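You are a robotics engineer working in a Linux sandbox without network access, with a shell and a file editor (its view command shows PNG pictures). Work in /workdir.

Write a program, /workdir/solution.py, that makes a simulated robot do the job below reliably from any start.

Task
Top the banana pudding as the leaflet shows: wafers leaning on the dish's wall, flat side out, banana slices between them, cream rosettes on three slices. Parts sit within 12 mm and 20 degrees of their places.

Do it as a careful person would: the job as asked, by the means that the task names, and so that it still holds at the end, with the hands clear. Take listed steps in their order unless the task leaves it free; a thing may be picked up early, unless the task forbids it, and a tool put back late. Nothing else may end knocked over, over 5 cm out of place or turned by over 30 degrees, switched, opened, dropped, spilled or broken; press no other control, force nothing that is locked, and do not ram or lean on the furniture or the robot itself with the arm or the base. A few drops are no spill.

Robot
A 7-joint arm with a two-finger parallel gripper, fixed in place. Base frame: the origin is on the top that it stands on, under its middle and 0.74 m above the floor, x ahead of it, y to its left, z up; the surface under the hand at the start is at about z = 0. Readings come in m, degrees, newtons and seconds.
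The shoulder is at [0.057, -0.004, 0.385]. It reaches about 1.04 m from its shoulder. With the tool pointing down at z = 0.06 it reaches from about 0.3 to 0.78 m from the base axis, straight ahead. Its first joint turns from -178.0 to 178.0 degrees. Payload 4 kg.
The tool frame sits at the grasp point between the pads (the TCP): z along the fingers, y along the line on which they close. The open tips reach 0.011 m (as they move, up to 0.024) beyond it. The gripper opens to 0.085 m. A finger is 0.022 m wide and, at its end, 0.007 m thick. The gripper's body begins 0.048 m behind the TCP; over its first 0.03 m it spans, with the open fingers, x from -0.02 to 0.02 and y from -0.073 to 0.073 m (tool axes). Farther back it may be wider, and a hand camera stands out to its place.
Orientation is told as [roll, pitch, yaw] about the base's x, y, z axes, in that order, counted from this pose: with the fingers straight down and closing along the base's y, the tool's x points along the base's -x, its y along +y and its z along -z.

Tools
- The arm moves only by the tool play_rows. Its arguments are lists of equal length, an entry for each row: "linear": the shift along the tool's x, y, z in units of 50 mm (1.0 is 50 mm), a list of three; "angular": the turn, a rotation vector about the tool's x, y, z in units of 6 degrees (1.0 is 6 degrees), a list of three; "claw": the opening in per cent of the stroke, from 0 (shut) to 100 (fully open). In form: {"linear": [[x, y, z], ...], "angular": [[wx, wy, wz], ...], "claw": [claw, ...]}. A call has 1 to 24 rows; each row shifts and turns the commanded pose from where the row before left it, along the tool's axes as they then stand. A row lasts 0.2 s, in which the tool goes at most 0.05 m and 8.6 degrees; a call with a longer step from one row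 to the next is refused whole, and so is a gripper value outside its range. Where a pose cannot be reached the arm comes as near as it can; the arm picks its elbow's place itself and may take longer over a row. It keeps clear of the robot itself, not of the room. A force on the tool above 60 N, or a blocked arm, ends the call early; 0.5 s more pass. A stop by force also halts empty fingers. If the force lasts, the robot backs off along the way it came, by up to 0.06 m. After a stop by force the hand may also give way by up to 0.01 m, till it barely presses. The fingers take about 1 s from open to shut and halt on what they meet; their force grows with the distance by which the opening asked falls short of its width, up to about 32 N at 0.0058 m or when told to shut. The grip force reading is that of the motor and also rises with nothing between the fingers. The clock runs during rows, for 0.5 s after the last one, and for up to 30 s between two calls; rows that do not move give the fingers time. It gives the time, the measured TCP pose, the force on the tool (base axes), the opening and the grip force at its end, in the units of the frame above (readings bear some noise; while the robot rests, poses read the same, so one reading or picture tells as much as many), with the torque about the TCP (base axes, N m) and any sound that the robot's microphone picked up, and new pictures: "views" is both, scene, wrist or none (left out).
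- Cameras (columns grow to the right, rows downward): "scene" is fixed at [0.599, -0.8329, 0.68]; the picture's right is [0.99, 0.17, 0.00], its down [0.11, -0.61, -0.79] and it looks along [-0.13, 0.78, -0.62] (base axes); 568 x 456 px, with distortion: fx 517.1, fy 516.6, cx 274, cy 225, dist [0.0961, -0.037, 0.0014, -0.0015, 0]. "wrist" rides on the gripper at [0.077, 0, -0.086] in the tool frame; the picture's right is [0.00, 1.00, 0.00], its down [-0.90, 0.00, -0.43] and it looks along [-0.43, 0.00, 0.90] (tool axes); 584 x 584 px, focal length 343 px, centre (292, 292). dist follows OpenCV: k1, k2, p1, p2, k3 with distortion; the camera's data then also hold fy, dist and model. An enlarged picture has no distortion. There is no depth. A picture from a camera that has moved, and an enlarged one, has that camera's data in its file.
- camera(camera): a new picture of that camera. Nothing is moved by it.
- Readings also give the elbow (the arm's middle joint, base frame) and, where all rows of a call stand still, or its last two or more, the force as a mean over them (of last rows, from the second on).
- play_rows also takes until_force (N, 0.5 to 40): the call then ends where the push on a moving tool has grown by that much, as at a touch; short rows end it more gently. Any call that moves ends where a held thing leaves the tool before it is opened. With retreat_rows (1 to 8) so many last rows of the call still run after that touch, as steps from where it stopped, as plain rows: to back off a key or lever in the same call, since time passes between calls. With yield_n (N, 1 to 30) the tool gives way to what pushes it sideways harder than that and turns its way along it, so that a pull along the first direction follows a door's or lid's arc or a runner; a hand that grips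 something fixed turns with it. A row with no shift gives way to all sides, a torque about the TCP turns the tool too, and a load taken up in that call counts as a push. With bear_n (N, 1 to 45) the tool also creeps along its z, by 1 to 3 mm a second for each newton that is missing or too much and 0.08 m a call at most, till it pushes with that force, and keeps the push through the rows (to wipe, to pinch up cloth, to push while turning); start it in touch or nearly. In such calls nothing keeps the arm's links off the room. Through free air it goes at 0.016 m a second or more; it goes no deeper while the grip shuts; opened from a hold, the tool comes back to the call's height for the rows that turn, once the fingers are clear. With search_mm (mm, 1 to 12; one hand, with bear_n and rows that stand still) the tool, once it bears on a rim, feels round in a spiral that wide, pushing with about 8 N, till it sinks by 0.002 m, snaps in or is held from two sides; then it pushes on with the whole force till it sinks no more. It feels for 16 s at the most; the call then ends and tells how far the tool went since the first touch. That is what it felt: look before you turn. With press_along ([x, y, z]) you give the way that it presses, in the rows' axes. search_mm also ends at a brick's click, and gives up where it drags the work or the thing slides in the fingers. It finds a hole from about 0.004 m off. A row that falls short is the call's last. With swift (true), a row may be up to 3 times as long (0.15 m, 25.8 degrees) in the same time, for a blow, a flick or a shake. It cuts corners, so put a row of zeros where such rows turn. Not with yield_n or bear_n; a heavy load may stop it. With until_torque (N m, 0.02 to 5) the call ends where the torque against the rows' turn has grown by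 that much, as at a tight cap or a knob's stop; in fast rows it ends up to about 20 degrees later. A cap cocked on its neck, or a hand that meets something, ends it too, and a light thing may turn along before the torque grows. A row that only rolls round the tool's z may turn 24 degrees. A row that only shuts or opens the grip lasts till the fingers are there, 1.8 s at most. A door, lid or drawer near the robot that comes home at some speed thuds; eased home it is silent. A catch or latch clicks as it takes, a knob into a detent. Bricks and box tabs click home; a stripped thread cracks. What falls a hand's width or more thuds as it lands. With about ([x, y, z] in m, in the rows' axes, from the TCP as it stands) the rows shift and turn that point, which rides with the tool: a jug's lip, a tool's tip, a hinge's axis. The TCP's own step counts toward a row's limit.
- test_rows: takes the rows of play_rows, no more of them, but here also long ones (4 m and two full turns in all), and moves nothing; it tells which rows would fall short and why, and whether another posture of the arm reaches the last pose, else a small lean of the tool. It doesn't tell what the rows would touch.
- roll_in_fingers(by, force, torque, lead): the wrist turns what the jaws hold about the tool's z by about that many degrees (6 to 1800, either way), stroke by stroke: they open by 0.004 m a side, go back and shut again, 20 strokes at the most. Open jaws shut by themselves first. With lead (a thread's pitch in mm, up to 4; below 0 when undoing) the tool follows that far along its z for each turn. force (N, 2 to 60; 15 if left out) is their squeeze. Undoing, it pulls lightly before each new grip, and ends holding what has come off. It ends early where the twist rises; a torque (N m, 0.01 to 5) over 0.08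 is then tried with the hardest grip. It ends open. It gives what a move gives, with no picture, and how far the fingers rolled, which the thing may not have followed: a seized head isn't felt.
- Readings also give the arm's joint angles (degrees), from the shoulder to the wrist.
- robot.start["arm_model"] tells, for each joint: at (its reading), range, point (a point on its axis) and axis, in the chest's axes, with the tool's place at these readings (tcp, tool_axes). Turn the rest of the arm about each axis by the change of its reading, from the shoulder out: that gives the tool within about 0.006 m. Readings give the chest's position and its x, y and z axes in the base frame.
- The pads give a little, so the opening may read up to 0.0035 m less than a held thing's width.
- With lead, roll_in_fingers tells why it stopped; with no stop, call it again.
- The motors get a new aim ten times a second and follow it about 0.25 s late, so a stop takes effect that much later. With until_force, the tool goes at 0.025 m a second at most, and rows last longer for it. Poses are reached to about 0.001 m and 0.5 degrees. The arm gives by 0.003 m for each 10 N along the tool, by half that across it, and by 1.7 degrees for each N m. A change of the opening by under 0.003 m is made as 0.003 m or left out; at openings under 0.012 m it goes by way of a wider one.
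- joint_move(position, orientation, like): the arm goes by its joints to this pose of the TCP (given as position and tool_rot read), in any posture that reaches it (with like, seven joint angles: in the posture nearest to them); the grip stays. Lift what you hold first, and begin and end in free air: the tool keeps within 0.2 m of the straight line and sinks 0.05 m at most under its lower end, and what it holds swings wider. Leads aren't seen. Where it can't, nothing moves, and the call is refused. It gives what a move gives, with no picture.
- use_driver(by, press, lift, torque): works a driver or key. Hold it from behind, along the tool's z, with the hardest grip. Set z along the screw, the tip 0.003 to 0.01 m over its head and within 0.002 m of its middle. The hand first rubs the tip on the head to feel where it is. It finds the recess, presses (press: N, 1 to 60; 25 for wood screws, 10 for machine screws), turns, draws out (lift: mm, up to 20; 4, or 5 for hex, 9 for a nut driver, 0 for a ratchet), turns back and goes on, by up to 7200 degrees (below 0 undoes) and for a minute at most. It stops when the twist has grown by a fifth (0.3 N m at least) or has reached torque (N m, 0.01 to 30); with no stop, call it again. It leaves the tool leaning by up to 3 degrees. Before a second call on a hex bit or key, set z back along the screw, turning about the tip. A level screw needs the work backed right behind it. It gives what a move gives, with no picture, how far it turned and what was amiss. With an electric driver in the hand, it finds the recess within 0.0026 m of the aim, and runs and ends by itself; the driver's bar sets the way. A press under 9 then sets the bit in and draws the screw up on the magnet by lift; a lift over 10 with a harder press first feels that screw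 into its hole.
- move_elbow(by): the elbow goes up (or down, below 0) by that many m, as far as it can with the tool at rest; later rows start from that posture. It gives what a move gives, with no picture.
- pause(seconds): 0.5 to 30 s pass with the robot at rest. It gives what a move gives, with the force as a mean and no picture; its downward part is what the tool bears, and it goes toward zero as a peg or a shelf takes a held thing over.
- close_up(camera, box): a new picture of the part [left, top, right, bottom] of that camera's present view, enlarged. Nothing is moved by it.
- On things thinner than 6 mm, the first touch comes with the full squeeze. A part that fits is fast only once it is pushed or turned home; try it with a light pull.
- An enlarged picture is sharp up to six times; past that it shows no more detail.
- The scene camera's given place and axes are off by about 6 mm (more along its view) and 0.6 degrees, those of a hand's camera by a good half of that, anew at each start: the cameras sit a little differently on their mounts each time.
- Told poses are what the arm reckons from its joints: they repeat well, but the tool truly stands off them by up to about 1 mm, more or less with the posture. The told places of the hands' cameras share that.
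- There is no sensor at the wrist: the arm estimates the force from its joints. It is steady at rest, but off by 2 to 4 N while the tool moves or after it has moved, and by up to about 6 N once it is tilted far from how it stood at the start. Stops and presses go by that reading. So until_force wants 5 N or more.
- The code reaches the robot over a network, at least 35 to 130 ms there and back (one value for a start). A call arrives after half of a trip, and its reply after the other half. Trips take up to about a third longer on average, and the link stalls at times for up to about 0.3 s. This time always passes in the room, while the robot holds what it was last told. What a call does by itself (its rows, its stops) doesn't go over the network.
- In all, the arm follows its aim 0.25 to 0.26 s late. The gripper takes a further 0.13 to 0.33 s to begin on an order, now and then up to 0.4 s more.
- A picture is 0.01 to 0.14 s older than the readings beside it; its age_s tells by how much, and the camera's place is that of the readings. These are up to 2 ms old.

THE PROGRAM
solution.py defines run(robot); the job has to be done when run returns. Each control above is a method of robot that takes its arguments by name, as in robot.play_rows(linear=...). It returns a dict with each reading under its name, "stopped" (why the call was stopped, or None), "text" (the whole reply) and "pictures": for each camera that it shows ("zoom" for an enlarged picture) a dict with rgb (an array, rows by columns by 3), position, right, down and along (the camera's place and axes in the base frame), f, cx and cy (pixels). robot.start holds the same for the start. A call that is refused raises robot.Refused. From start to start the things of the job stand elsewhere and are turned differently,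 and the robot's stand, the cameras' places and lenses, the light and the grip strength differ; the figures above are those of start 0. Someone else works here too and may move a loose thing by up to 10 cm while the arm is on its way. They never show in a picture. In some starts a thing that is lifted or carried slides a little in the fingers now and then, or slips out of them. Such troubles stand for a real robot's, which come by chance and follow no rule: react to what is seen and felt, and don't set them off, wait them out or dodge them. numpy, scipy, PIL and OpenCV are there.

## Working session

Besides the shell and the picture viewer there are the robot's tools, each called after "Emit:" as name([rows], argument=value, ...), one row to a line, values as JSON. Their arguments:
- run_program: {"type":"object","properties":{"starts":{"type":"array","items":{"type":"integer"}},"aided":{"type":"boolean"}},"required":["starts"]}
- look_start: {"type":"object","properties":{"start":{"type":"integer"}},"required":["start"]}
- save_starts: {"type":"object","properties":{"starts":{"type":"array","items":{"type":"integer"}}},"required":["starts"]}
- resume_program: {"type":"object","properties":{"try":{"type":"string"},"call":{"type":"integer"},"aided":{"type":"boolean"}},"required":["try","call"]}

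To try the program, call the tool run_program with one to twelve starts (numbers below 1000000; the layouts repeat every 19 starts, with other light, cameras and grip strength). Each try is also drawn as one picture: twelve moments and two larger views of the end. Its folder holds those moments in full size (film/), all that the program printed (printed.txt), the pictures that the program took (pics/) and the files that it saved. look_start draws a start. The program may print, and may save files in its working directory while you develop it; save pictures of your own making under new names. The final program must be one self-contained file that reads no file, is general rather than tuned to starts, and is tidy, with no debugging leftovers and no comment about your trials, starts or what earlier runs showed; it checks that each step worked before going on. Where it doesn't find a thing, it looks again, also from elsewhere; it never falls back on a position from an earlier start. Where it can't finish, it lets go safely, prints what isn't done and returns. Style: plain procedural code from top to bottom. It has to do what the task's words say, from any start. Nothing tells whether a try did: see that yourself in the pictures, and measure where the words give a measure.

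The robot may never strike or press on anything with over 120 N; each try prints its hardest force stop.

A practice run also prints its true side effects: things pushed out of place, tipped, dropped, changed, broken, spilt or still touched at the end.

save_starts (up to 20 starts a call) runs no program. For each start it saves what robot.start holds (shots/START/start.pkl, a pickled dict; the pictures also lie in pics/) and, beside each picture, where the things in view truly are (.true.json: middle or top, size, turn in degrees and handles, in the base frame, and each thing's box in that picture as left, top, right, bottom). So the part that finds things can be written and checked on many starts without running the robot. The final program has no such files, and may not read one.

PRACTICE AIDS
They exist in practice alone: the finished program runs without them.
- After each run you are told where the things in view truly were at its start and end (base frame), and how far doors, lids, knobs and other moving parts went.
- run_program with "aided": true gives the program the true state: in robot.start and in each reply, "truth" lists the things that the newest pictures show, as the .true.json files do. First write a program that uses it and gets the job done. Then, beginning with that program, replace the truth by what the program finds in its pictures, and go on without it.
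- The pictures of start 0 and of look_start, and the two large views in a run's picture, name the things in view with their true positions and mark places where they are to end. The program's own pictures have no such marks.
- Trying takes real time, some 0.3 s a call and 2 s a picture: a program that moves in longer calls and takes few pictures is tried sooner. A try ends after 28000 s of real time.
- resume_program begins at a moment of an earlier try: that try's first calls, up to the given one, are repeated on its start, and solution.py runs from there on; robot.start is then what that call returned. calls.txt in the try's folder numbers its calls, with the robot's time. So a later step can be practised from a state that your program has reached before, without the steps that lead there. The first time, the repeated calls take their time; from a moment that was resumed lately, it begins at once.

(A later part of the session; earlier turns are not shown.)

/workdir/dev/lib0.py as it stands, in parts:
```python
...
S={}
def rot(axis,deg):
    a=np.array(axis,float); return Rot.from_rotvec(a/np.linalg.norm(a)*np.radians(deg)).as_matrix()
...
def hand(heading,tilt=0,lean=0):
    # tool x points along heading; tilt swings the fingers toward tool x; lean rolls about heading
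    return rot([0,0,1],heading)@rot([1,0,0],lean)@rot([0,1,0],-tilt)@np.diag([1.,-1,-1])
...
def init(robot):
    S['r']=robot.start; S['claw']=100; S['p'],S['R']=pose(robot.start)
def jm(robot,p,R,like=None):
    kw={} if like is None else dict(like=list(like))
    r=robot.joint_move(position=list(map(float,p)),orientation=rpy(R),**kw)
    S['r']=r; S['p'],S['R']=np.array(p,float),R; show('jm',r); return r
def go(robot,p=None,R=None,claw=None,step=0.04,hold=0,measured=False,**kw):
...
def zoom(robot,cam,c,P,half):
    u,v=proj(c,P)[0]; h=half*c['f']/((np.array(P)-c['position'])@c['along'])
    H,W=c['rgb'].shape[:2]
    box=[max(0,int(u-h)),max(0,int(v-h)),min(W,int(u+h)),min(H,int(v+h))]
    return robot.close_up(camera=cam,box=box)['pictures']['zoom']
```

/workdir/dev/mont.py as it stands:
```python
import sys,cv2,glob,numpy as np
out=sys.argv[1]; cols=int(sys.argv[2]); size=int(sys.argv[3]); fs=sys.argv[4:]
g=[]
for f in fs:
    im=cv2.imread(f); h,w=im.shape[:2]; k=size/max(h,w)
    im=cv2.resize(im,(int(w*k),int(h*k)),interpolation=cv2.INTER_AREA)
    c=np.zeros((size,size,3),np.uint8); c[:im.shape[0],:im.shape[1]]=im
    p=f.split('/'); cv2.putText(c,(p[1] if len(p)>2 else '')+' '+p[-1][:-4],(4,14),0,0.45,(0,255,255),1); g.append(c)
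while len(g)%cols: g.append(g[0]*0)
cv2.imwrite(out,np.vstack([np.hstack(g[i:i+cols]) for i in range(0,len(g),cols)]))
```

View /workdir/tmp/a.png

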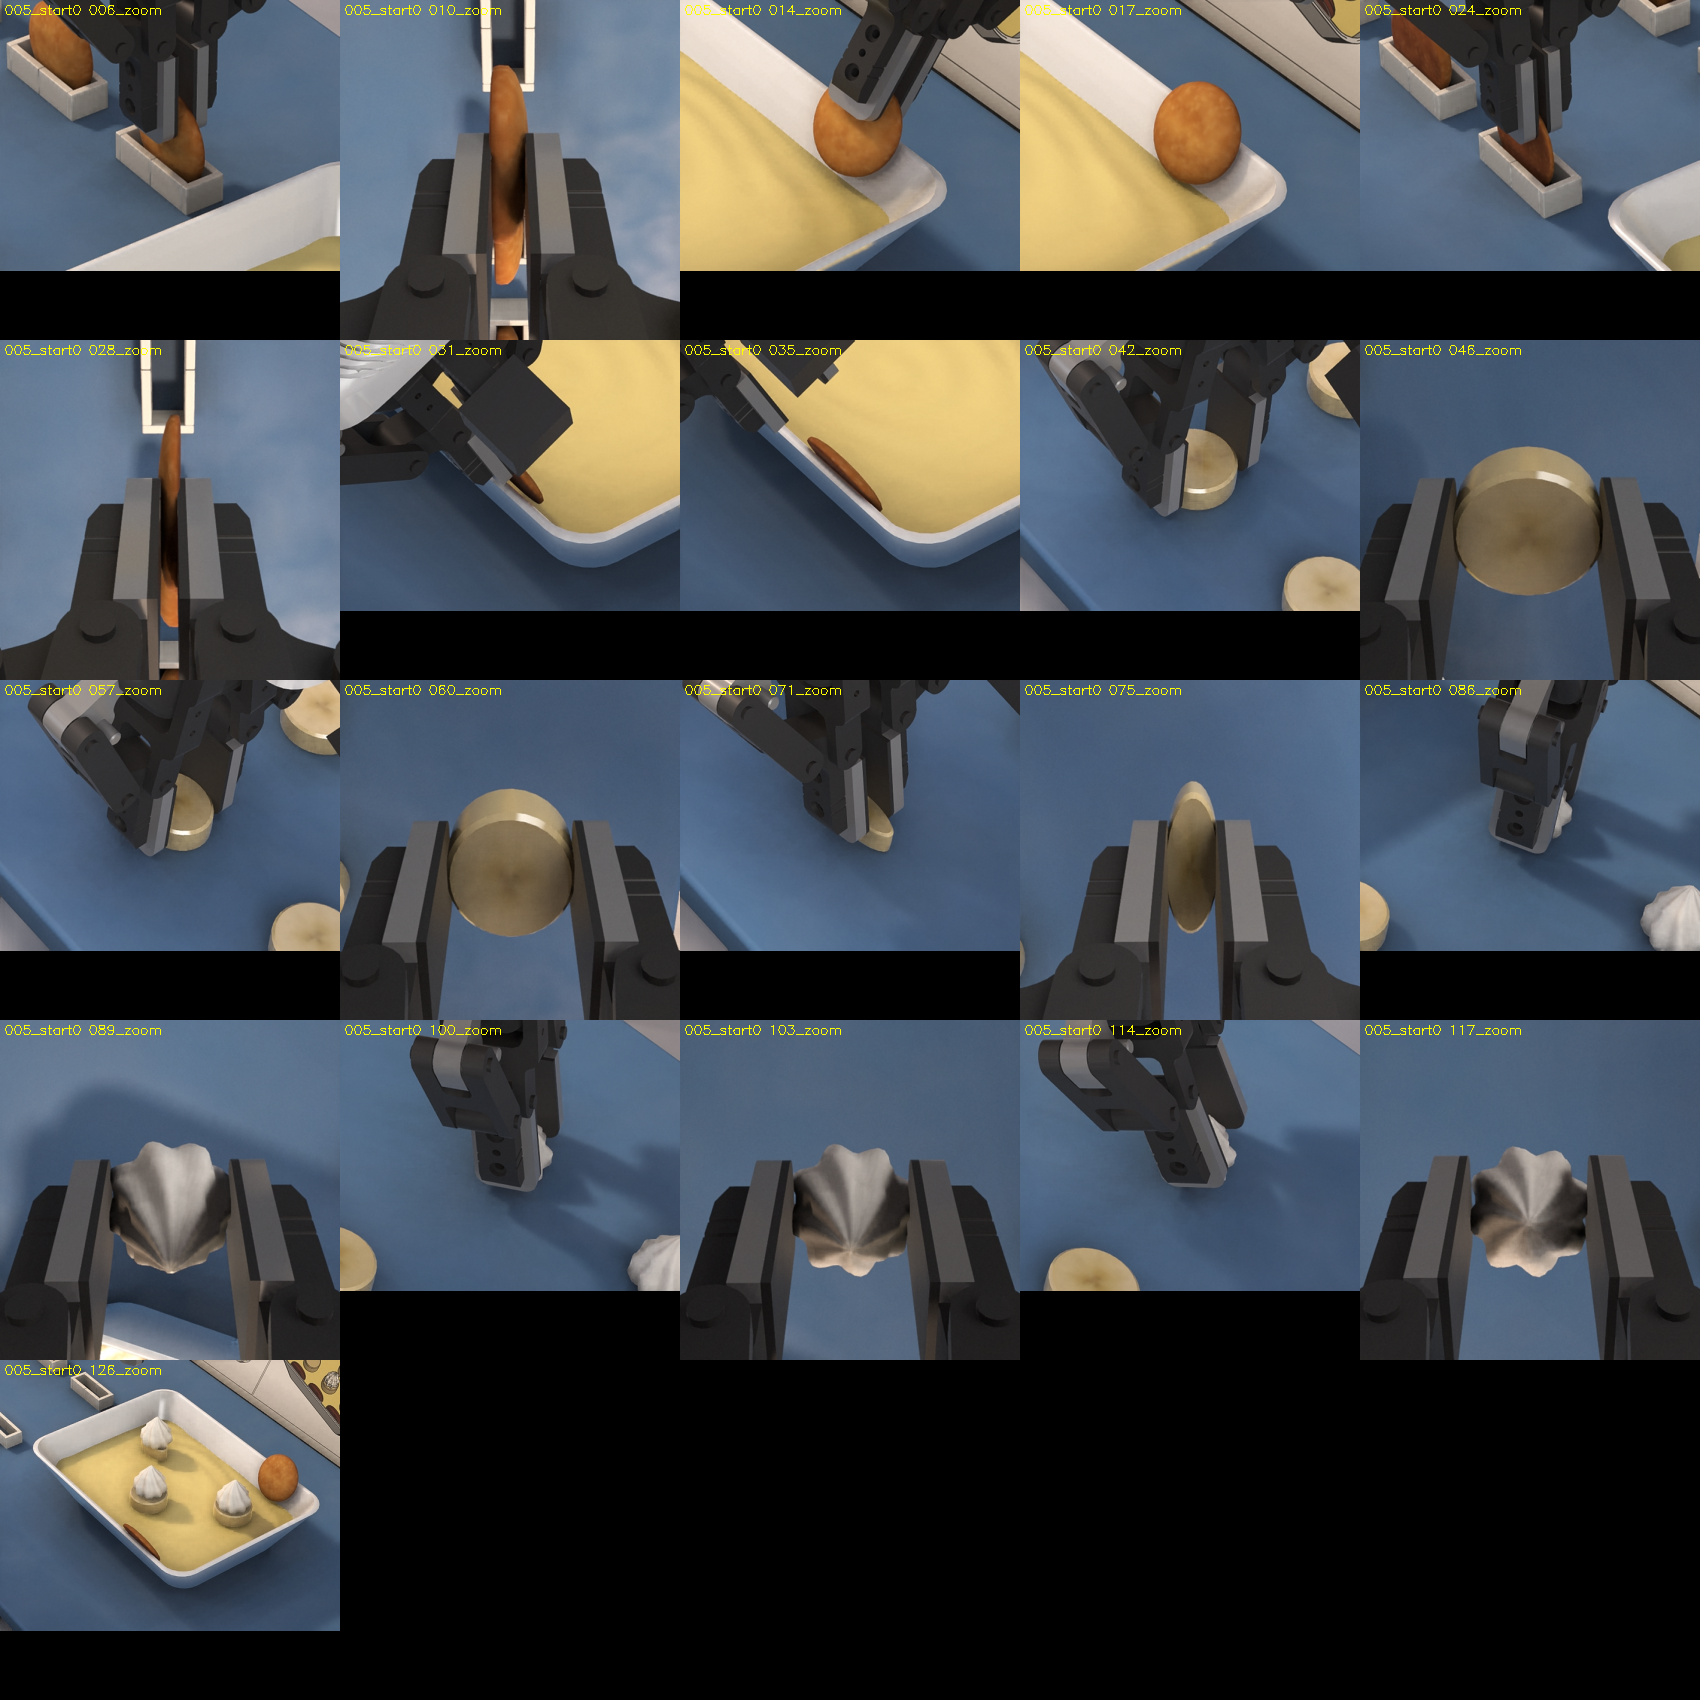

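```bash
cd /workdir; cat > dev/e3.py <<'E'
def grip(robot,mm,hold=0):
    S['claw']=mm/0.85
    r=robot.play_rows(linear=[[0,0,0]]*(1+hold),angular=[[0,0,0]]*(1+hold),claw=[S['claw']]*(1+hold)); S['r']=r
    print('G %.1f -> %.1f %.1fN t%.1f'%(mm,r['gripper_width']*1000,r['grasp_force'],r['time']),end=' | '); return r
def show(*a): pass
def run(robot):
    init(robot)
    D=np.array([0.5338,-0.0742,0.0]); A=rot([0,0,1],-45)
    W=lambda u,v,z: D+A@np.array([u,v,z])
    jm(robot,W(-0.1,0,0.25),hand(-45),like=[8,30,0,80,0,70,40])
    for w in (20,9,20,9,20,9,8.5,8,7.5,20,10,14,10,40,27,40,27,26,24): grip(robot,w)
    print()
    for u0,side,seq in ((-0.18,1,(10.5,16,10,16,9.5,16,9,16,9,16,9)),(-0.255,1,(11,10.5,10,9.5,9,8.5,8)),(-0.33,1,(7,)),(-0.18,-1,(6,))):
        go(robot,W(u0,side*0.05,0.1),hand(-45),claw=25)
        go(robot,W(u0,side*0.05,0.065),step=0.02,hold=1)
        for w in seq: grip(robot,w)
        grip(robot,seq[-1],2)
        grip(robot,20); print()
        go(robot,W(u0,side*0.05,0.1))
        c=robot.camera(camera='wrist')['pictures']['wrist']; zoom(robot,'wrist',c,W(u0,side*0.05,0.035),0.03)
    for u0,side,seq in ((-0.255,-1,(37,42,36,42,35,42,34)),(-0.33,-1,(32,))):
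        go(robot,W(u0,side*0.05,0.1),hand(45),claw=55)
        go(robot,W(u0,side*0.05,0.055),step=0.02,hold=1)
        for w in seq: grip(robot,w)
        grip(robot,46); print()
        go(robot,W(u0,side*0.05,0.1))
    go(robot,W(0,0,0.2),hand(-45))
    for u0,v0,seq in ((0.18,-0.1,(29,36,28,36,27,36,27,36,26)),(0.18,-0.025,(24,))):
        go(robot,W(u0,v0,0.1),hand(-45),claw=50)
        go(robot,W(u0,v0,0.042),step=0.02,hold=1)
        for w in seq: grip(robot,w)
        grip(robot,42); print()
        go(robot,W(u0,v0,0.1))
        c=robot.camera(camera='wrist')['pictures']['wrist']; zoom(robot,'wrist',c,W(u0,v0,0.025),0.03)
E
sed -i "s/    show('go',r); print('     err'.*/    show('go',r)/" dev/lib0.py
cat dev/lib0.py dev/e3.py > solution.py
```

```text
(no output)
```

Emit:
run_program(starts=[0,5], aided=true)

```text
start 0: the program ran to its end; ended at 120 s after 107 calls; force stops 0; side effects: pd wafer4 broken; pd wafer5 broken; picture: runs/006_start0/film.png
truly, at the start (base frame, m): large wafer middle [0.336, 0.194, 0.034], turned -45.0 degrees; thick banana slice middle [0.59, -0.272, 0.022], turned -45.0 degrees; large wafer middle [0.389, 0.141, 0.034], turned -45.0 degrees; thick banana slice middle [0.64, -0.322, 0.022], turned 10.0 degrees; large wafer middle [0.442, 0.088, 0.034], turned -45.0 degrees; thick banana slice middle [0.689, -0.371, 0.022], turned 65.0 degrees; large wafer middle [0.265, 0.124, 0.034], turned -45.0 degrees; thick banana slice middle [0.643, -0.219, 0.022], turned 120.0 degrees; large wafer middle [0.318, 0.071, 0.034], turned -45.0 degrees; thick banana slice middle [0.693, -0.269, 0.022], turned 175.0 degrees; large wafer middle [0.371, 0.018, 0.034], turned -45.0 degrees; thick banana slice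 middle [0.767, -0.32, 0.022], turned 56.0 degrees; frozen cream rosette middle [0.711, -0.152, 0.028], turned -45.0 degrees; frozen cream rosette middle [0.76, -0.202, 0.028], turned -45.0 degrees; frozen cream rosette middle [0.81, -0.251, 0.028], turned -45.0 degrees; pudding dish middle [0.534, -0.074, 0.041], turned -45.0 degrees
truly, at the end (base frame, m): large wafer middle [0.335, 0.193, 0.034], turned -45.0 degrees; thick banana slice middle [0.59, -0.272, 0.022], turned -45.0 degrees; large wafer middle [0.389, 0.141, 0.034], turned -45.0 degrees; thick banana slice middle [0.64, -0.322, 0.022], turned 10.0 degrees; large wafer middle [0.442, 0.088, 0.034], turned -45.0 degrees; thick banana slice middle [0.689, -0.371, 0.022], turned 65.0 degrees; large wafer middle [0.265, 0.124, 0.034], turned -45.0 degrees; thick banana slice middle [0.643, -0.219, 0.022], turned 120.0 degrees; large wafer middle [0.319, 0.072, 0.034], turned -45.0 degrees; thick banana slice middle [0.693, -0.269, 0.022], turned 175.0 degrees; large wafer middle [0.371, 0.017, 0.034], turned -45.0 degrees; thick banana slice middle [0.767, -0.32, 0.022], turned 56.0 degrees; frozen cream rosette middle [0.711, -0.152, 0.028], turned -45.0 degrees; frozen cream rosette middle [0.76, -0.202, 0.028], turned -45.0 degrees; frozen cream rosette middle [0.81, -0.251, 0.028], turned -45.0 degrees; pudding dish middle [0.534, -0.074, 0.041], turned -45.0 degrees
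G 20.0 -> 19.9 0.1N t8.3 | G 9.0 -> 8.4 0.0N t9.2 | G 20.0 -> 20.4 0.0N t10.5 | G 9.0 -> 8.9 0.1N t11.7 | G 20.0 -> 19.7 0.2N t12.8 | G 9.0 -> 9.6 0.0N t14.0 | G 8.5 -> 9.6 0.1N t14.7 | G 8.0 -> 9.6 0.0N t15.5 | G 7.5 -> 7.2 0.0N t16.8 | G 20.0 -> 20.4 0.0N t17.9 | G 10.0 -> 10.3 0.0N t19.1 | G 14.0 -> 14.4 0.0N t20.3 | G 10.0 -> 10.3 0.0N t21.4 | G 40.0 -> 40.3 0.2N t22.8 | G 27.0 -> 27.1 0.1N t23.9 | G 40.0 -> 40.3 0.1N t25.1 | G 27.0 -> 27.1 0.0N t26.2 | G 26.0 -> 27.1 0.0N t27.0 | G 24.0 -> 24.5 0.1N t28.2 | 
G 10.5 -> 10.3 0.0N t32.4 | G 16.0 -> 16.3 0.1N t33.6 | G 10.0 -> 10.3 0.0N t34.7 | G 16.0 -> 16.3 0.1N t35.9 | G 9.5 -> 9.1 0.8N t37.0 | G 16.0 -> 16.1 0.0N t38.2 | G 9.0 -> 9.1 2.4N t39.3 | G 16.0 -> 16.1 0.1N t40.5 | G 9.0 -> 10.1 0.0N t41.6 | G 16.0 -> 15.6 0.2N t42.7 | G 9.0 -> 9.6 0.1N t43.9 | G 9.0 -> 9.6 0.1N t45.0 | G 20.0 -> 19.7 0.0N t46.2 | 
G 11.0 -> 10.8 0.0N t50.3 | G 10.5 -> 10.8 0.2N t51.0 | G 10.0 -> 10.8 0.0N t51.7 | G 9.5 -> 9.1 0.1N t53.1 | G 9.0 -> 9.1 0.0N t53.8 | G 8.5 -> 9.1 0.0N t54.6 | G 8.0 -> 9.1 0.0N t55.3 | G 8.0 -> 9.1 0.0N t56.5 | G 20.0 -> 19.9 0.0N t57.8 | 
G 7.0 -> 8.9 6.4N t62.1 | G 7.0 -> 8.9 6.2N t63.3 | G 20.0 -> 20.4 0.0N t64.5 | 
G 6.0 -> 7.2 16.9N t69.3 | G 6.0 -> 6.5 13.2N t70.5 | G 20.0 -> 19.9 0.1N t71.6 | 
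G 37.0 -> 36.7 0.0N t78.3 | G 42.0 -> 42.0 0.1N t79.3 | G 36.0 -> 36.5 1.0N t80.4 | G 42.0 -> 42.5 0.0N t81.6 | G 35.0 -> 35.3 0.0N t83.5 | G 42.0 -> 42.0 0.0N t84.5 | G 34.0 -> 34.1 0.0N t85.6 | G 46.0 -> 46.1 0.0N t87.0 | 
G 32.0 -> 31.9 0.1N t91.4 | G 46.0 -> 46.1 0.1N t92.5 | 
G 29.0 -> 29.3 0.0N t102.5 | G 36.0 -> 36.0 0.0N t103.4 | G 28.0 -> 28.1 0.0N t104.6 | G 36.0 -> 36.0 0.1N t105.7 | G 27.0 -> 27.1 0.0N t106.9 | G 36.0 -> 36.0 0.1N t108.0 | G 27.0 -> 27.1 0.0N t109.2 | G 36.0 -> 36.0 0.0N t110.5 | G 26.0 -> 25.9 0.1N t111.7 | G 42.0 -> 42.0 0.0N t112.8 | 
G 24.0 -> 24.0 0.1N t117.3 | G 42.0 -> 42.0 0.0N t118.4 |

start 5: the program ran to its end; ended at 121 s after 107 calls; force stops 0; side effects: pd wafer0 broken; pd wafer4 broken; picture: runs/006_start5/film.png
truly, at the start (base frame, m): large wafer middle [0.336, 0.194, 0.034], turned -45.0 degrees; thick banana slice middle [0.585, -0.252, 0.022], turned 81.0 degrees; large wafer middle [0.389, 0.141, 0.034], turned -45.0 degrees; thick banana slice middle [0.64, -0.322, 0.022], turned 10.0 degrees; large wafer middle [0.442, 0.088, 0.034], turned -45.0 degrees; thick banana slice middle [0.702, -0.385, 0.022], turned 16.0 degrees; large wafer middle [0.265, 0.124, 0.034], turned -45.0 degrees; thick banana slice middle [0.643, -0.219, 0.022], turned 120.0 degrees; large wafer middle [0.318, 0.071, 0.034], turned -45.0 degrees; thick banana slice middle [0.693, -0.269, 0.022], turned 175.0 degrees; large wafer middle [0.371, 0.018, 0.034], turned -45.0 degrees; thick banana slice middle [0.742, -0.318, 0.022], turned -130.0 degrees; frozen cream rosette middle [0.711, -0.152, 0.028], turned -45.0 degrees; frozen cream rosette middle [0.76, -0.202, 0.028], turned -45.0 degrees; frozen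 cream rosette middle [0.81, -0.251, 0.028], turned -45.0 degrees; pudding dish middle [0.534, -0.074, 0.041], turned -45.0 degrees
truly, at the end (base frame, m): large wafer middle [0.336, 0.195, 0.034], turned -45.0 degrees; thick banana slice middle [0.585, -0.252, 0.022], turned 81.0 degrees; large wafer middle [0.389, 0.141, 0.034], turned -45.0 degrees; thick banana slice middle [0.64, -0.322, 0.022], turned 10.0 degrees; large wafer middle [0.442, 0.089, 0.034], turned -45.0 degrees; thick banana slice middle [0.702, -0.385, 0.022], turned 16.0 degrees; large wafer middle [0.265, 0.124, 0.034], turned -45.0 degrees; thick banana slice middle [0.643, -0.219, 0.022], turned 120.0 degrees; large wafer middle [0.318, 0.071, 0.034], turned -45.0 degrees; thick banana slice middle [0.693, -0.269, 0.022], turned 175.0 degrees; large wafer middle [0.371, 0.017, 0.034], turned -45.0 degrees; thick banana slice middle [0.742, -0.318, 0.022], turned -130.0 degrees; frozen cream rosette middle [0.711, -0.152, 0.028], turned -45.0 degrees; frozen cream rosette middle [0.76, -0.202, 0.028], turned -45.0 degrees; frozen cream rosette middle [0.81, -0.251, 0.028], turned -45.0 degrees; pudding dish middle [0.534, -0.074, 0.041], turned -45.0 degrees
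G 20.0 -> 20.7 0.1N t8.8 | G 9.0 -> 9.4 0.0N t9.9 | G 20.0 -> 20.3 0.0N t10.9 | G 9.0 -> 9.0 0.1N t12.1 | G 20.0 -> 19.9 0.2N t13.2 | G 9.0 -> 9.7 0.0N t14.4 | G 8.5 -> 9.7 0.0N t15.1 | G 8.0 -> 9.7 0.0N t15.9 | G 7.5 -> 7.4 0.1N t17.4 | G 20.0 -> 19.5 0.2N t18.6 | G 10.0 -> 9.4 0.1N t19.7 | G 14.0 -> 14.4 0.2N t20.9 | G 10.0 -> 10.5 0.0N t21.9 | G 40.0 -> 40.6 0.1N t23.2 | G 27.0 -> 27.3 0.1N t24.4 | G 40.0 -> 40.6 0.1N t25.6 | G 27.0 -> 27.3 0.1N t26.9 | G 26.0 -> 27.3 0.0N t27.7 | G 24.0 -> 24.6 0.0N t28.9 | 
G 10.5 -> 10.5 0.0N t33.4 | G 16.0 -> 16.4 0.1N t34.5 | G 10.0 -> 10.5 0.1N t35.7 | G 16.0 -> 16.4 0.1N t36.7 | G 9.5 -> 9.4 1.2N t37.8 | G 16.0 -> 16.0 0.1N t38.8 | G 9.0 -> 9.4 2.6N t40.0 | G 16.0 -> 16.0 0.0N t41.1 | G 9.0 -> 10.1 0.0N t42.1 | G 16.0 -> 16.0 0.1N t43.0 | G 9.0 -> 9.7 0.0N t44.0 | G 9.0 -> 9.7 0.1N t45.2 | G 20.0 -> 19.5 0.0N t46.3 | 
G 11.0 -> 10.9 0.0N t50.7 | G 10.5 -> 10.9 0.1N t51.6 | G 10.0 -> 10.9 0.1N t52.4 | G 9.5 -> 9.7 0.1N t53.8 | G 9.0 -> 9.7 0.1N t54.5 | G 8.5 -> 9.7 0.0N t55.3 | G 8.0 -> 9.7 0.0N t56.1 | G 8.0 -> 9.7 0.1N t57.2 | G 20.0 -> 19.5 0.1N t58.4 | 
G 7.0 -> 6.6 16.9N t62.8 | G 7.0 -> 6.6 15.6N t63.9 | G 20.0 -> 19.9 0.0N t65.1 | 
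G 6.0 -> 7.0 17.5N t70.0 | G 6.0 -> 7.0 17.4N t71.2 | G 20.0 -> 20.3 0.0N t72.5 | 
G 37.0 -> 37.1 0.1N t79.1 | G 42.0 -> 42.5 0.1N t80.2 | G 36.0 -> 36.7 0.4N t81.4 | G 42.0 -> 42.5 0.1N t82.4 | G 35.0 -> 34.7 0.1N t84.7 | G 42.0 -> 42.1 0.1N t85.9 | G 34.0 -> 33.9 0.1N t87.0 | G 46.0 -> 46.0 0.1N t88.2 | 
G 32.0 -> 32.0 0.1N t92.8 | G 46.0 -> 46.0 0.0N t94.1 | 
G 29.0 -> 28.9 0.0N t104.0 | G 36.0 -> 35.9 0.0N t105.2 | G 28.0 -> 28.1 0.2N t106.2 | G 36.0 -> 35.9 0.1N t107.3 | G 27.0 -> 26.9 0.0N t108.5 | G 36.0 -> 35.9 0.0N t109.6 | G 27.0 -> 26.9 0.1N t110.8 | G 36.0 -> 35.9 0.1N t112.0 | G 26.0 -> 26.1 0.1N t113.1 | G 42.0 -> 42.1 0.0N t114.3 | 
G 24.0 -> 24.2 0.0N t118.9 | G 42.0 -> 41.7 0.0N t120.2 |
```

```bash
cd /workdir; python3 dev/mont.py tmp/a.png 6 280 runs/006_start0/pics/*zoom.png runs/006_start5/pics/*zoom.png runs/006_start0/film/*.png; sed -n 68,85p runs/006_start0/calls.txt; for f in runs/006_start0/pics/*wrist.json; do echo $f; cut -c1-60 $f; echo; done
```

```text
68 72.7 s close_up
69 75.9 s play_rows
70 77.2 s play_rows
71 78.3 s play_rows
72 79.3 s play_rows
73 80.4 s play_rows
74 81.6 s play_rows
75 83.5 s play_rows
76 84.5 s play_rows
77 85.6 s play_rows
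78 87.0 s play_rows
79 87.9 s play_rows
80 89.0 s play_rows
81 89.8 s play_rows
82 91.4 s play_rows
83 92.5 s play_rows
84 93.6 s play_rows
85 96.8 s play_rows
runs/006_start0/pics/000_wrist.json
{"position": [0.3071, -0.3037, 0.426], "right": [0.0007, 1.0

runs/006_start0/pics/045_wrist.json
{"position": [0.496, 0.0341, 0.1864], "right": [-0.7071, -0.

runs/006_start0/pics/061_wrist.json
{"position": [0.4427, 0.0874, 0.1864], "right": [-0.7068, -0

runs/006_start0/pics/070_wrist.json
{"position": [0.3899, 0.1407, 0.1862], "right": [-0.7065, -0

runs/006_start0/pics/080_wrist.json
{"position": [0.4254, -0.0357, 0.1862], "right": [-0.7065, -

runs/006_start0/pics/119_wrist.json
{"position": [0.6469, -0.3243, 0.2337], "right": [-0.7043, -

runs/006_start0/pics/126_wrist.json
{"position": [0.6992, -0.2719, 0.2332], "right": [-0.705, -0
```

View /workdir/tmp/a.png

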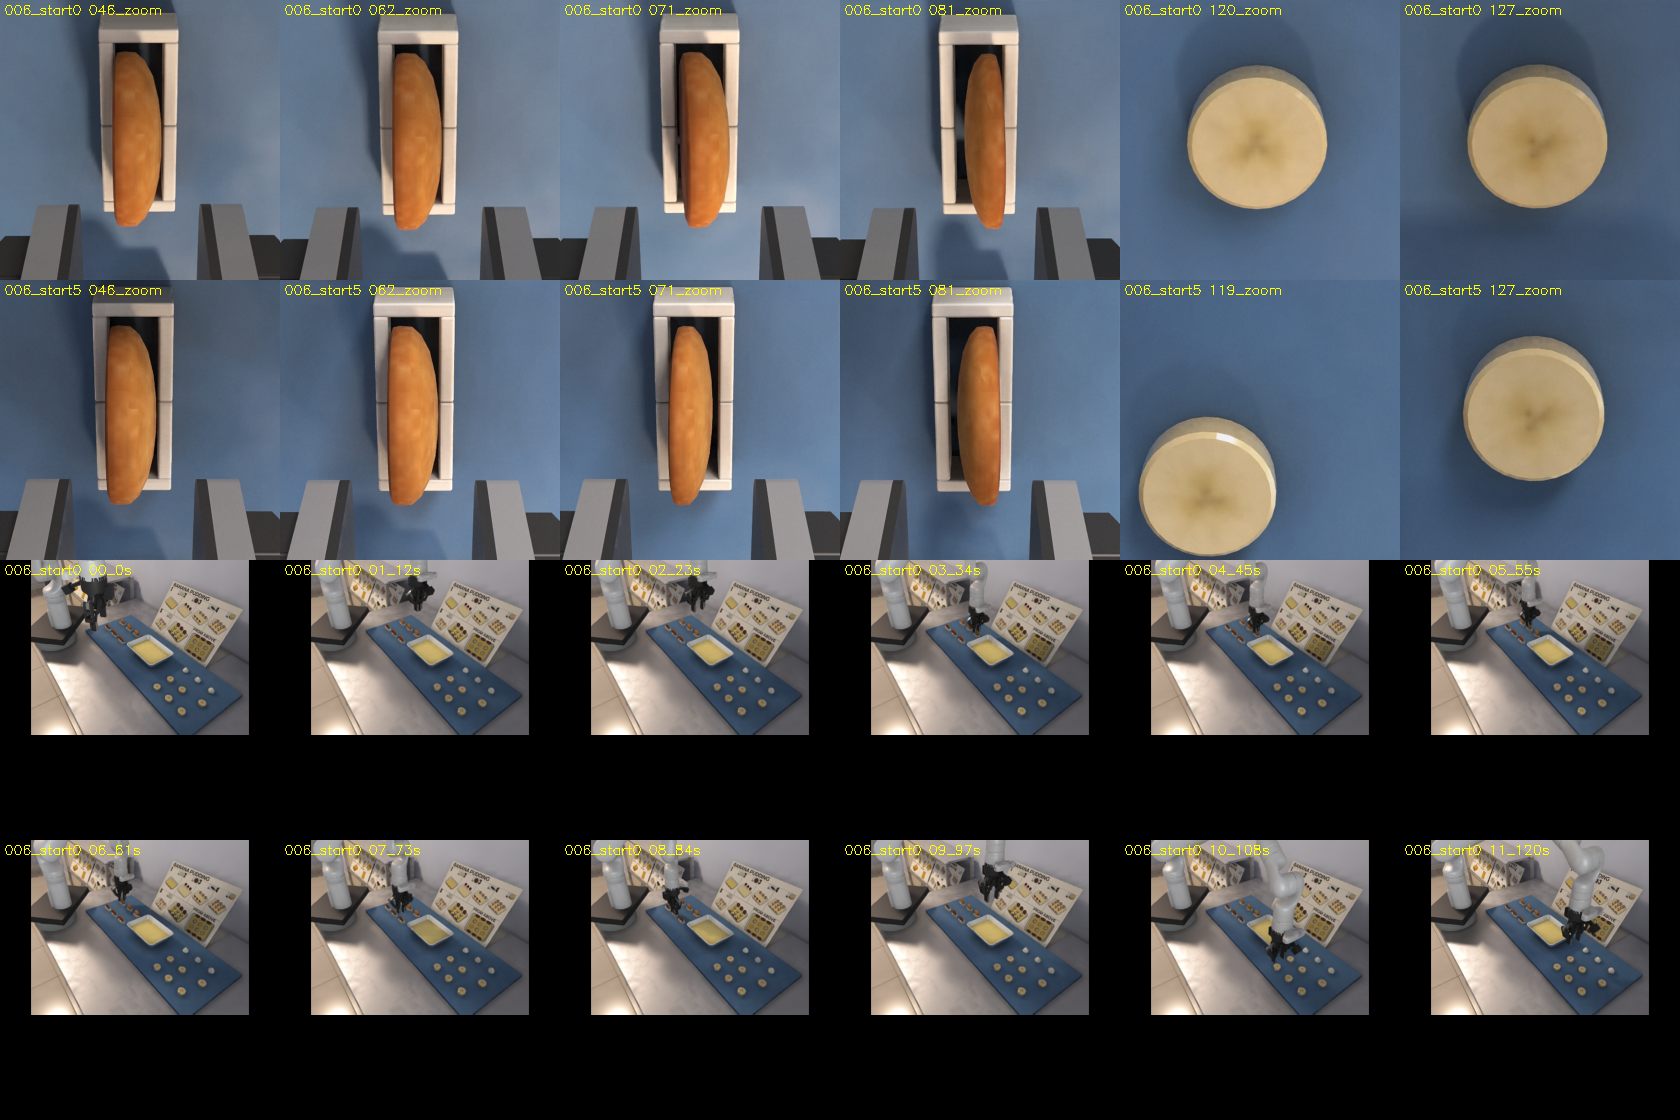

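```bash
cd /workdir; cat > dev/e4.py <<'E'
def run(robot):
    init(robot)
    print(robot.start['text'])
    D=np.array([0.5338,-0.0742,0.0]); A=rot([0,0,1],-45)
    W=lambda u,v,z: D+A@np.array([u,v,z])
    sc=robot.camera(camera='scene')['pictures']['scene']
    zoom(robot,'scene',sc,W(-0.255,-0.05,0.04),0.05)
    c=robot.camera(camera='wrist')['pictures']['wrist']; zoom(robot,'wrist',c,W(-0.255,-0.05,0.035),0.035)
    r=robot.play_rows(linear=[[0,0,0]],angular=[[0,0,0]],claw=[35/.85]); print(r['text'])
    zoom(robot,'scene',sc,W(-0.255,-0.05,0.04),0.05)
E
cat dev/lib0.py dev/e4.py > solution.py
```

```text
(no output)
```

Emit:
resume_program(try="006_start0", call=74, aided=true)

```text
start 0: the program ran to its end; ended at 84 s after 6 calls; force stops 0; side effects: pd wafer4 broken; pd wafer5 broken; picture: runs/007_start0/film.png
truly, at the start (base frame, m): large wafer middle [0.336, 0.194, 0.034], turned -45.0 degrees; thick banana slice middle [0.59, -0.272, 0.022], turned -45.0 degrees; large wafer middle [0.389, 0.141, 0.034], turned -45.0 degrees; thick banana slice middle [0.64, -0.322, 0.022], turned 10.0 degrees; large wafer middle [0.442, 0.088, 0.034], turned -45.0 degrees; thick banana slice middle [0.689, -0.371, 0.022], turned 65.0 degrees; large wafer middle [0.265, 0.124, 0.034], turned -45.0 degrees; thick banana slice middle [0.643, -0.219, 0.022], turned 120.0 degrees; large wafer middle [0.318, 0.071, 0.034], turned -45.0 degrees; thick banana slice middle [0.693, -0.269, 0.022], turned 175.0 degrees; large wafer middle [0.371, 0.018, 0.034], turned -45.0 degrees; thick banana slice middle [0.767, -0.32, 0.022], turned 56.0 degrees; frozen cream rosette middle [0.711, -0.152, 0.028], turned -45.0 degrees; frozen cream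 rosette middle [0.76, -0.202, 0.028], turned -45.0 degrees; frozen cream rosette middle [0.81, -0.251, 0.028], turned -45.0 degrees; pudding dish middle [0.534, -0.074, 0.041], turned -45.0 degrees
truly, at the end (base frame, m): large wafer middle [0.335, 0.193, 0.034], turned -45.0 degrees; thick banana slice middle [0.59, -0.272, 0.022], turned -45.0 degrees; large wafer middle [0.389, 0.141, 0.034], turned -45.0 degrees; thick banana slice middle [0.64, -0.322, 0.022], turned 10.0 degrees; large wafer middle [0.442, 0.088, 0.034], turned -45.0 degrees; thick banana slice middle [0.689, -0.371, 0.022], turned 65.0 degrees; large wafer middle [0.265, 0.124, 0.034], turned -45.0 degrees; thick banana slice middle [0.643, -0.219, 0.022], turned 120.0 degrees; large wafer middle [0.318, 0.071, 0.034], turned -45.0 degrees; thick banana slice middle [0.693, -0.269, 0.022], turned 175.0 degrees; large wafer middle [0.371, 0.017, 0.034], turned -45.0 degrees; thick banana slice middle [0.767, -0.32, 0.022], turned 56.0 degrees; frozen cream rosette middle [0.711, -0.152, 0.028], turned -45.0 degrees; frozen cream rosette middle [0.76, -0.202, 0.028], turned -45.0 degrees; frozen cream rosette middle [0.81, -0.251, 0.028], turned -45.0 degrees; pudding dish middle [0.534, -0.074, 0.041], turned -45.0 degrees
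time: 81.6
position: [0.318, 0.0708, 0.0546]
tool_rot: [0.2, 0.1, -135.0]
wrist_force: [-0.5, 0.1, -0.5]
mean force: [-0.41, 0.07, -0.48]
ft_torque: [0.17, -0.01, 0.25]
gripper_width: 0.0425
grasp_force: 0.0
joint angles: [14.0, 46.2, -1.7, 140.5, -11.3, -7.0, 41.1]
elbow: [0.356, 0.0681, 0.676]
joints allow a turn about the tool's z of: [290.0, -220.0]
chest position: [-0.0, -0.0, 0.3846]
chest axes: [[1.0, 0.0, 0.0], [0.0, 1.0, 0.0], [0.0, 0.0, 1.0]]
time: 83.8
position: [0.318, 0.0708, 0.0551]
tool_rot: [0.2, 0.1, -135.0]
wrist_force: [-0.6, 0.2, -0.5]
mean force: [-0.51, 0.15, -0.19]
ft_torque: [0.19, 0.0, 0.26]
gripper_width: 0.0353
grasp_force: 0.1
joint angles: [14.0, 46.1, -1.6, 140.5, -11.4, -6.9, 41.1]
elbow: [0.355, 0.0679, 0.6769]
joints allow a turn about the tool's z of: [280.0, -220.0]
chest position: [-0.0, -0.0, 0.3846]
chest axes: [[1.0, 0.0, 0.0], [0.0, 1.0, 0.0], [0.0, 0.0, 1.0]]
stopped in row 1: the held thing left the tool; the commanded pose is now the measured one
```

```bash
cd /workdir; python3 dev/mont.py tmp/a.png 3 560 runs/007_start0/pics/*zoom.png; ls runs/007_start0/pics
```

```text
090_scene.json
090_scene.png
091_zoom.json
091_zoom.png
092_wrist.json
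092_wrist.png
093_zoom.json
093_zoom.png
095_zoom.json
095_zoom.png
```

View /workdir/tmp/a.png

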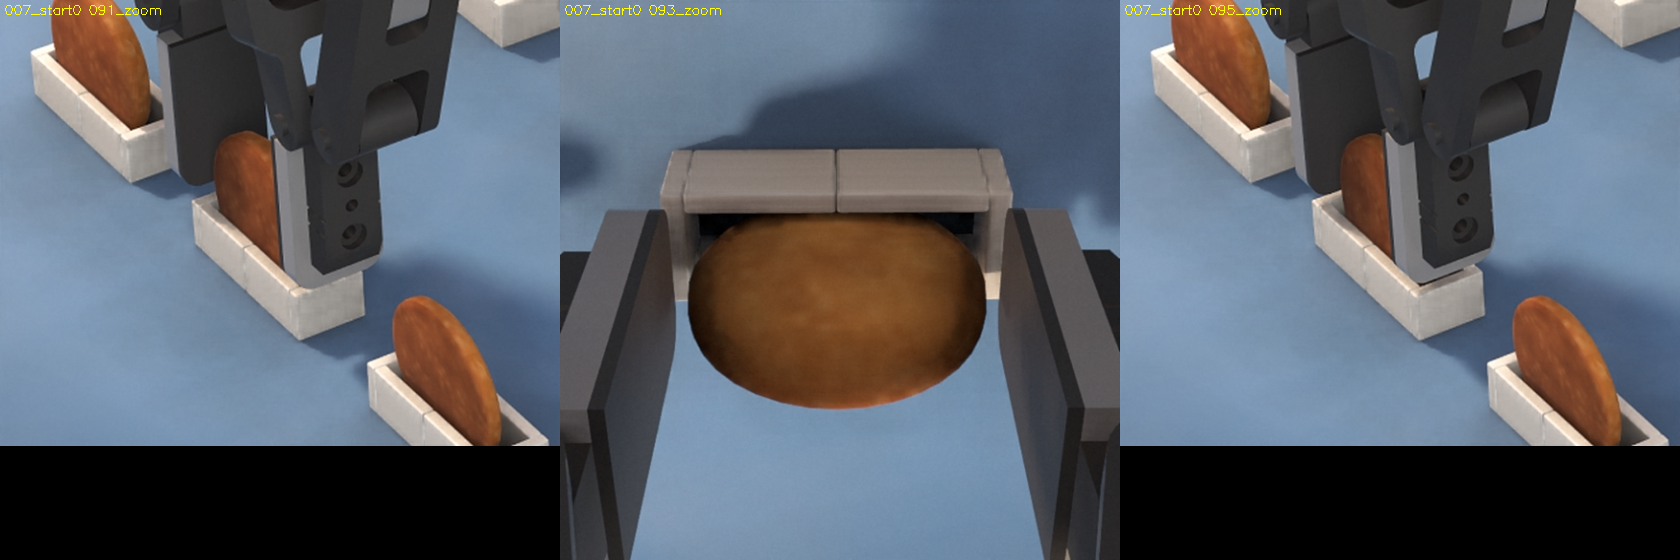

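```bash
cd /workdir; cat > dev/e5.py <<'E'
def grip(robot,*mm,quiet=False):
    S['claw']=mm[-1]/0.85
    r=robot.play_rows(linear=[[0,0,0]]*len(mm),angular=[[0,0,0]]*len(mm),claw=[m/.85 for m in mm]); S['r']=r
    if not quiet: print('%.1f/%.1f'%(r['gripper_width']*1000,r['grasp_force'])+('!' if r['stopped'] else ''),end=' ')
    return r
def show(t,r):
    if r['stopped']: print('STOP',r['stopped'],r['position'],r['joint angles'])
def run(robot):
    init(robot)
    D=np.array([0.5338,-0.0742,0.0]); A=rot([0,0,1],-45)
    W=lambda u,v,z: D+A@np.array([u,v,z])
    jm(robot,W(-0.1,0,0.25),hand(-45),like=[8,30,0,80,0,70,40])
    for a in (12.5,14,17,25):
        print('\nfree from',a,end=': ')
        for i in range(10): grip(robot,a,quiet=True); grip(robot,9)
    for u0,side,w,z in ((-0.18,1,9.5,0.065),(-0.255,1,9,0.065),(-0.33,1,8.5,0.065),(-0.18,-1,8,0.065),(-0.255,-1,9.5,0.058),(-0.33,-1,9,0.058)):
        R=hand(-45,-12 if u0<-0.3 else 0)
        P=W(u0,side*0.05,0.0345)-R[:,2]*(z-0.0345)
        go(robot,P+[0,0,0.04],R,claw=25)
        go(robot,P,step=0.02,hold=1)
        print('\nwafer',u0,side,w,z,end=': ')
        for i in range(10): grip(robot,14,quiet=True); grip(robot,w)
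        grip(robot,20)
        go(robot,P+[0,0,0.04])
        c=robot.camera(camera='wrist')['pictures']['wrist']; zoom(robot,'wrist',c,W(u0,side*0.05,0.035),0.03)
    go(robot,W(0,0,0.2),hand(-45))
    for u0,v0,w in ((0.18,-0.025,28),(0.25,-0.1,27),(0.25,-0.025,25)):
        go(robot,W(u0,v0,0.1),hand(-45),claw=50)
        go(robot,W(u0,v0,0.042),step=0.02,hold=1)
        print('\nslice',w,end=': ')
        for i in range(6): grip(robot,38,quiet=True); grip(robot,w)
        grip(robot,42)
        go(robot,W(u0,v0,0.1))
        c=robot.camera(camera='wrist')['pictures']['wrist']; zoom(robot,'wrist',c,W(u0,v0,0.025),0.03)
E
cat dev/lib0.py dev/e5.py > solution.py
```

```text
(no output)
```

Emit:
run_program(starts=[0,11], aided=true)

```text
start 0: the program ran to its end; ended at 330 s after 292 calls; force stops 0; side effects: pd slice1 broken; pd slice4 broken; picture: runs/008_start0/film.png
truly, at the start (base frame, m): large wafer middle [0.336, 0.194, 0.034], turned -45.0 degrees; thick banana slice middle [0.59, -0.272, 0.022], turned -45.0 degrees; large wafer middle [0.389, 0.141, 0.034], turned -45.0 degrees; thick banana slice middle [0.64, -0.322, 0.022], turned 10.0 degrees; large wafer middle [0.442, 0.088, 0.034], turned -45.0 degrees; thick banana slice middle [0.689, -0.371, 0.022], turned 65.0 degrees; large wafer middle [0.265, 0.124, 0.034], turned -45.0 degrees; thick banana slice middle [0.643, -0.219, 0.022], turned 120.0 degrees; large wafer middle [0.318, 0.071, 0.034], turned -45.0 degrees; thick banana slice middle [0.693, -0.269, 0.022], turned 175.0 degrees; large wafer middle [0.371, 0.018, 0.034], turned -45.0 degrees; thick banana slice middle [0.767, -0.32, 0.022], turned 56.0 degrees; frozen cream rosette middle [0.711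, -0.152, 0.028], turned -45.0 degrees; frozen cream rosette middle [0.76, -0.202, 0.028], turned -45.0 degrees; frozen cream rosette middle [0.81, -0.251, 0.028], turned -45.0 degrees; pudding dish middle [0.534, -0.074, 0.041], turned -45.0 degrees
truly, at the end (base frame, m): large wafer middle [0.336, 0.195, 0.034], turned -45.0 degrees; thick banana slice middle [0.59, -0.272, 0.022], turned -45.0 degrees; large wafer middle [0.389, 0.142, 0.034], turned -45.0 degrees; thick banana slice middle [0.642, -0.321, 0.022], turned 8.0 degrees; large wafer middle [0.442, 0.088, 0.034], turned -45.0 degrees; thick banana slice middle [0.689, -0.371, 0.022], turned 65.0 degrees; large wafer middle [0.265, 0.124, 0.034], turned -45.0 degrees; thick banana slice middle [0.644, -0.219, 0.022], turned 120.0 degrees; large wafer middle [0.318, 0.071, 0.034], turned -45.0 degrees; thick banana slice middle [0.694, -0.268, 0.022], turned 175.0 degrees; large wafer middle [0.372, 0.019, 0.034], turned -45.0 degrees; thick banana slice middle [0.767, -0.32, 0.022], turned 56.0 degrees; frozen cream rosette middle [0.711, -0.152, 0.028], turned -45.0 degrees; frozen cream rosette middle [0.76, -0.202, 0.028], turned -45.0 degrees; frozen cream rosette middle [0.81, -0.251, 0.028], turned -45.0 degrees; pudding dish middle [0.534, -0.074, 0.041], turned -45.0 degrees

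free from 12.5: 9.1/0.1 8.4/0.1 8.9/0.1 10.1/0.1 9.6/0.0 9.6/0.0 9.1/0.2 8.4/0.1 8.4/0.0 9.1/0.0 
free from 14: 8.4/0.1 8.9/0.1 9.6/0.0 9.6/0.1 9.1/0.0 8.9/0.1 9.6/0.1 8.9/0.1 10.1/0.1 10.1/0.1 
free from 17: 10.1/0.1 10.1/0.1 10.1/0.0 10.1/0.1 10.1/0.0 10.1/0.1 10.1/0.1 10.1/0.1 10.1/0.0 10.1/0.0 
free from 25: 10.1/0.1 9.6/0.2 9.6/0.1 9.1/0.0 8.4/0.0 9.1/0.0 8.4/0.0 8.9/0.0 9.6/0.0 9.1/0.1 
wafer -0.18 1 9.5 0.065: 10.1/0.0 10.1/0.0 10.1/0.0 10.1/0.1 10.1/0.0 10.1/0.0 10.1/0.0 10.1/0.0 10.1/0.0 10.1/0.1 19.9/0.0 
wafer -0.255 1 9 0.065: 9.1/0.9 10.1/0.1 9.6/0.1 9.6/0.1 9.1/0.1 9.1/1.0 8.9/2.1 9.6/0.1 9.1/0.0 9.1/0.9 19.9/0.1 
wafer -0.33 1 8.5 0.065: 8.9/2.5 8.9/3.5 9.6/0.1 9.1/0.2 9.1/2.1 8.9/3.5 8.9/4.1 9.6/0.1 9.1/1.4 9.1/2.2 19.9/0.0 
wafer -0.18 -1 8 0.065: 8.9/2.5 8.9/3.5 8.9/4.0 8.9/4.8 8.9/4.6 8.9/4.2 8.9/4.8 8.9/4.2 8.9/4.7 8.9/4.7 19.7/0.1 
wafer -0.255 -1 9.5 0.058: 10.1/2.4 10.1/0.4 10.1/0.3 10.1/0.1 10.1/0.0 10.1/0.1 10.1/0.0 10.1/0.0 10.1/0.3 10.1/0.0 19.9/0.0 
wafer -0.33 -1 9 0.058: 10.1/5.0 10.1/1.4 10.1/0.5 10.1/0.7 16.3/0.7! 8.9/0.6 9.6/0.1 9.1/0.0 8.9/0.1 9.6/0.1 19.7/0.1 
slice 28: 28.1/1.0 28.3/1.3 28.1/0.0! 28.1/0.2 28.1/0.1 28.1/0.2 42.0/0.0 
slice 27: 26.9/1.9 27.1/1.5 27.6/0.1! 27.6/0.0 27.6/0.1 27.6/0.0 42.5/0.2 
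slice 25: 25.7/0.4! 25.7/0.1! 25.7/0.4 25.2/1.0 25.2/0.9 25.7/0.5 42.5/0.0

start 11: the program ran to its end; ended at 331 s after 292 calls; force stops 0; side effects: pd slice4 broken; picture: runs/008_start11/film.png
truly, at the start (base frame, m): large wafer middle [0.336, 0.194, 0.034], turned -45.0 degrees; thick banana slice middle [0.59, -0.272, 0.022], turned -45.0 degrees; large wafer middle [0.389, 0.141, 0.034], turned -45.0 degrees; thick banana slice middle [0.64, -0.322, 0.022], turned 10.0 degrees; large wafer middle [0.442, 0.088, 0.034], turned -45.0 degrees; thick banana slice middle [0.689, -0.371, 0.022], turned 65.0 degrees; large wafer middle [0.265, 0.124, 0.034], turned -45.0 degrees; thick banana slice middle [0.643, -0.219, 0.022], turned 120.0 degrees; large wafer middle [0.318, 0.071, 0.034], turned -45.0 degrees; thick banana slice middle [0.693, -0.269, 0.022], turned 175.0 degrees; large wafer middle [0.371, 0.018, 0.034], turned -45.0 degrees; thick banana slice middle [0.733, -0.32, 0.022], turned 60.0 degrees; frozen cream rosette middle [0.711, -0.152, 0.028], turned -45.0 degrees; frozen cream rosette middle [0.76, -0.202, 0.028], turned -45.0 degrees; frozen cream rosette middle [0.81, -0.251, 0.028], turned -45.0 degrees; pudding dish middle [0.534, -0.074, 0.041], turned -45.0 degrees
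truly, at the end (base frame, m): thick banana slice middle [0.59, -0.272, 0.022], turned -45.0 degrees; large wafer middle [0.389, 0.141, 0.034], turned -45.0 degrees; thick banana slice middle [0.64, -0.322, 0.022], turned 9.0 degrees; large wafer middle [0.442, 0.088, 0.034], turned -45.0 degrees; thick banana slice middle [0.689, -0.371, 0.022], turned 65.0 degrees; thick banana slice middle [0.644, -0.219, 0.022], turned 120.0 degrees; thick banana slice middle [0.693, -0.268, 0.022], turned 175.0 degrees; large wafer middle [0.371, 0.017, 0.034], turned -45.0 degrees; thick banana slice middle [0.733, -0.32, 0.022], turned 60.0 degrees; frozen cream rosette middle [0.711, -0.152, 0.028], turned -45.0 degrees; frozen cream rosette middle [0.76, -0.202, 0.028], turned -45.0 degrees; frozen cream rosette middle [0.81, -0.251, 0.028], turned -45.0 degrees; pudding dish middle [0.534, -0.074, 0.041], turned -45.0 degrees; blue prep board middle [0.534, -0.074, 0.014], turned -45.0 degrees; pudding leaflet middle [0.728, 0.12, 0.133], turned -45.0 degrees

free from 12.5: 8.4/0.0 9.1/0.0 8.4/0.1 8.7/0.0 9.1/0.1 8.7/0.0 9.7/0.1 9.1/0.0 8.4/0.0 9.1/0.0 
free from 14: 8.4/0.1 8.7/0.1 8.0/0.0 8.0/0.1 8.4/0.0 8.7/0.0 9.7/0.1 9.1/0.1 8.7/0.1 9.7/0.0 
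free from 17: 9.1/0.0 8.0/0.0 8.4/0.1 8.7/0.0 9.7/0.0 9.7/0.0 9.1/0.1 8.7/0.1 9.1/0.0 8.7/0.0 
free from 25: 9.7/0.1 9.1/0.1 8.4/0.1 9.1/0.2 8.4/0.1 8.4/0.1 9.1/0.0 8.0/0.0 8.4/0.1 8.7/0.1 
wafer -0.18 1 9.5 0.065: 9.1/0.1 9.1/1.1 10.1/0.0 10.1/0.1 10.1/0.0 10.1/0.2 10.1/0.1 10.1/0.1 10.1/0.1 10.1/0.1 19.9/0.1 
wafer -0.255 1 9 0.065: 9.1/2.3 10.1/0.0 10.1/0.1 9.7/0.1 9.1/0.1 9.1/0.2 9.1/2.3 9.7/0.1 9.7/0.1 9.1/0.0 20.3/0.1 
wafer -0.33 1 8.5 0.065: 9.1/1.2 9.1/2.4 9.1/3.0 9.1/3.6 9.1/4.1 9.1/3.8 9.1/4.5 9.1/3.4 9.1/4.2 9.1/3.6 19.6/0.1 
wafer -0.18 -1 8 0.065: 8.7/2.5 8.7/3.2 8.7/4.9 8.7/5.2 8.7/4.8 8.7/5.1 8.7/4.7 8.7/5.3 8.7/4.2 8.7/4.6 19.6/0.1 
wafer -0.255 -1 9.5 0.058: 10.1/1.7 10.1/0.7 10.1/0.2 10.1/0.5 10.1/0.1 10.1/0.1 10.1/0.0 10.1/0.2 10.1/0.0 10.1/0.0 19.9/0.0 
wafer -0.33 -1 9 0.058: 10.1/4.8 10.1/2.0 10.1/1.1 10.1/0.3 10.1/0.2 10.1/0.1 9.7/4.6 10.1/2.6 10.1/1.2 10.1/0.2 19.9/0.0 
slice 28: 28.3/0.7 27.9/0.0! 27.9/0.3 27.9/0.1 27.9/0.1 27.9/0.0 42.0/0.0 
slice 27: 26.4/7.7 27.6/0.2 27.6/0.9 27.9/0.9 27.2/0.8 27.2/0.2 42.4/0.1 
slice 25: 24.9/17.2 25.6/0.7 25.6/0.5 25.6/1.0 25.3/1.3 25.3/0.2 42.0/0.1
```

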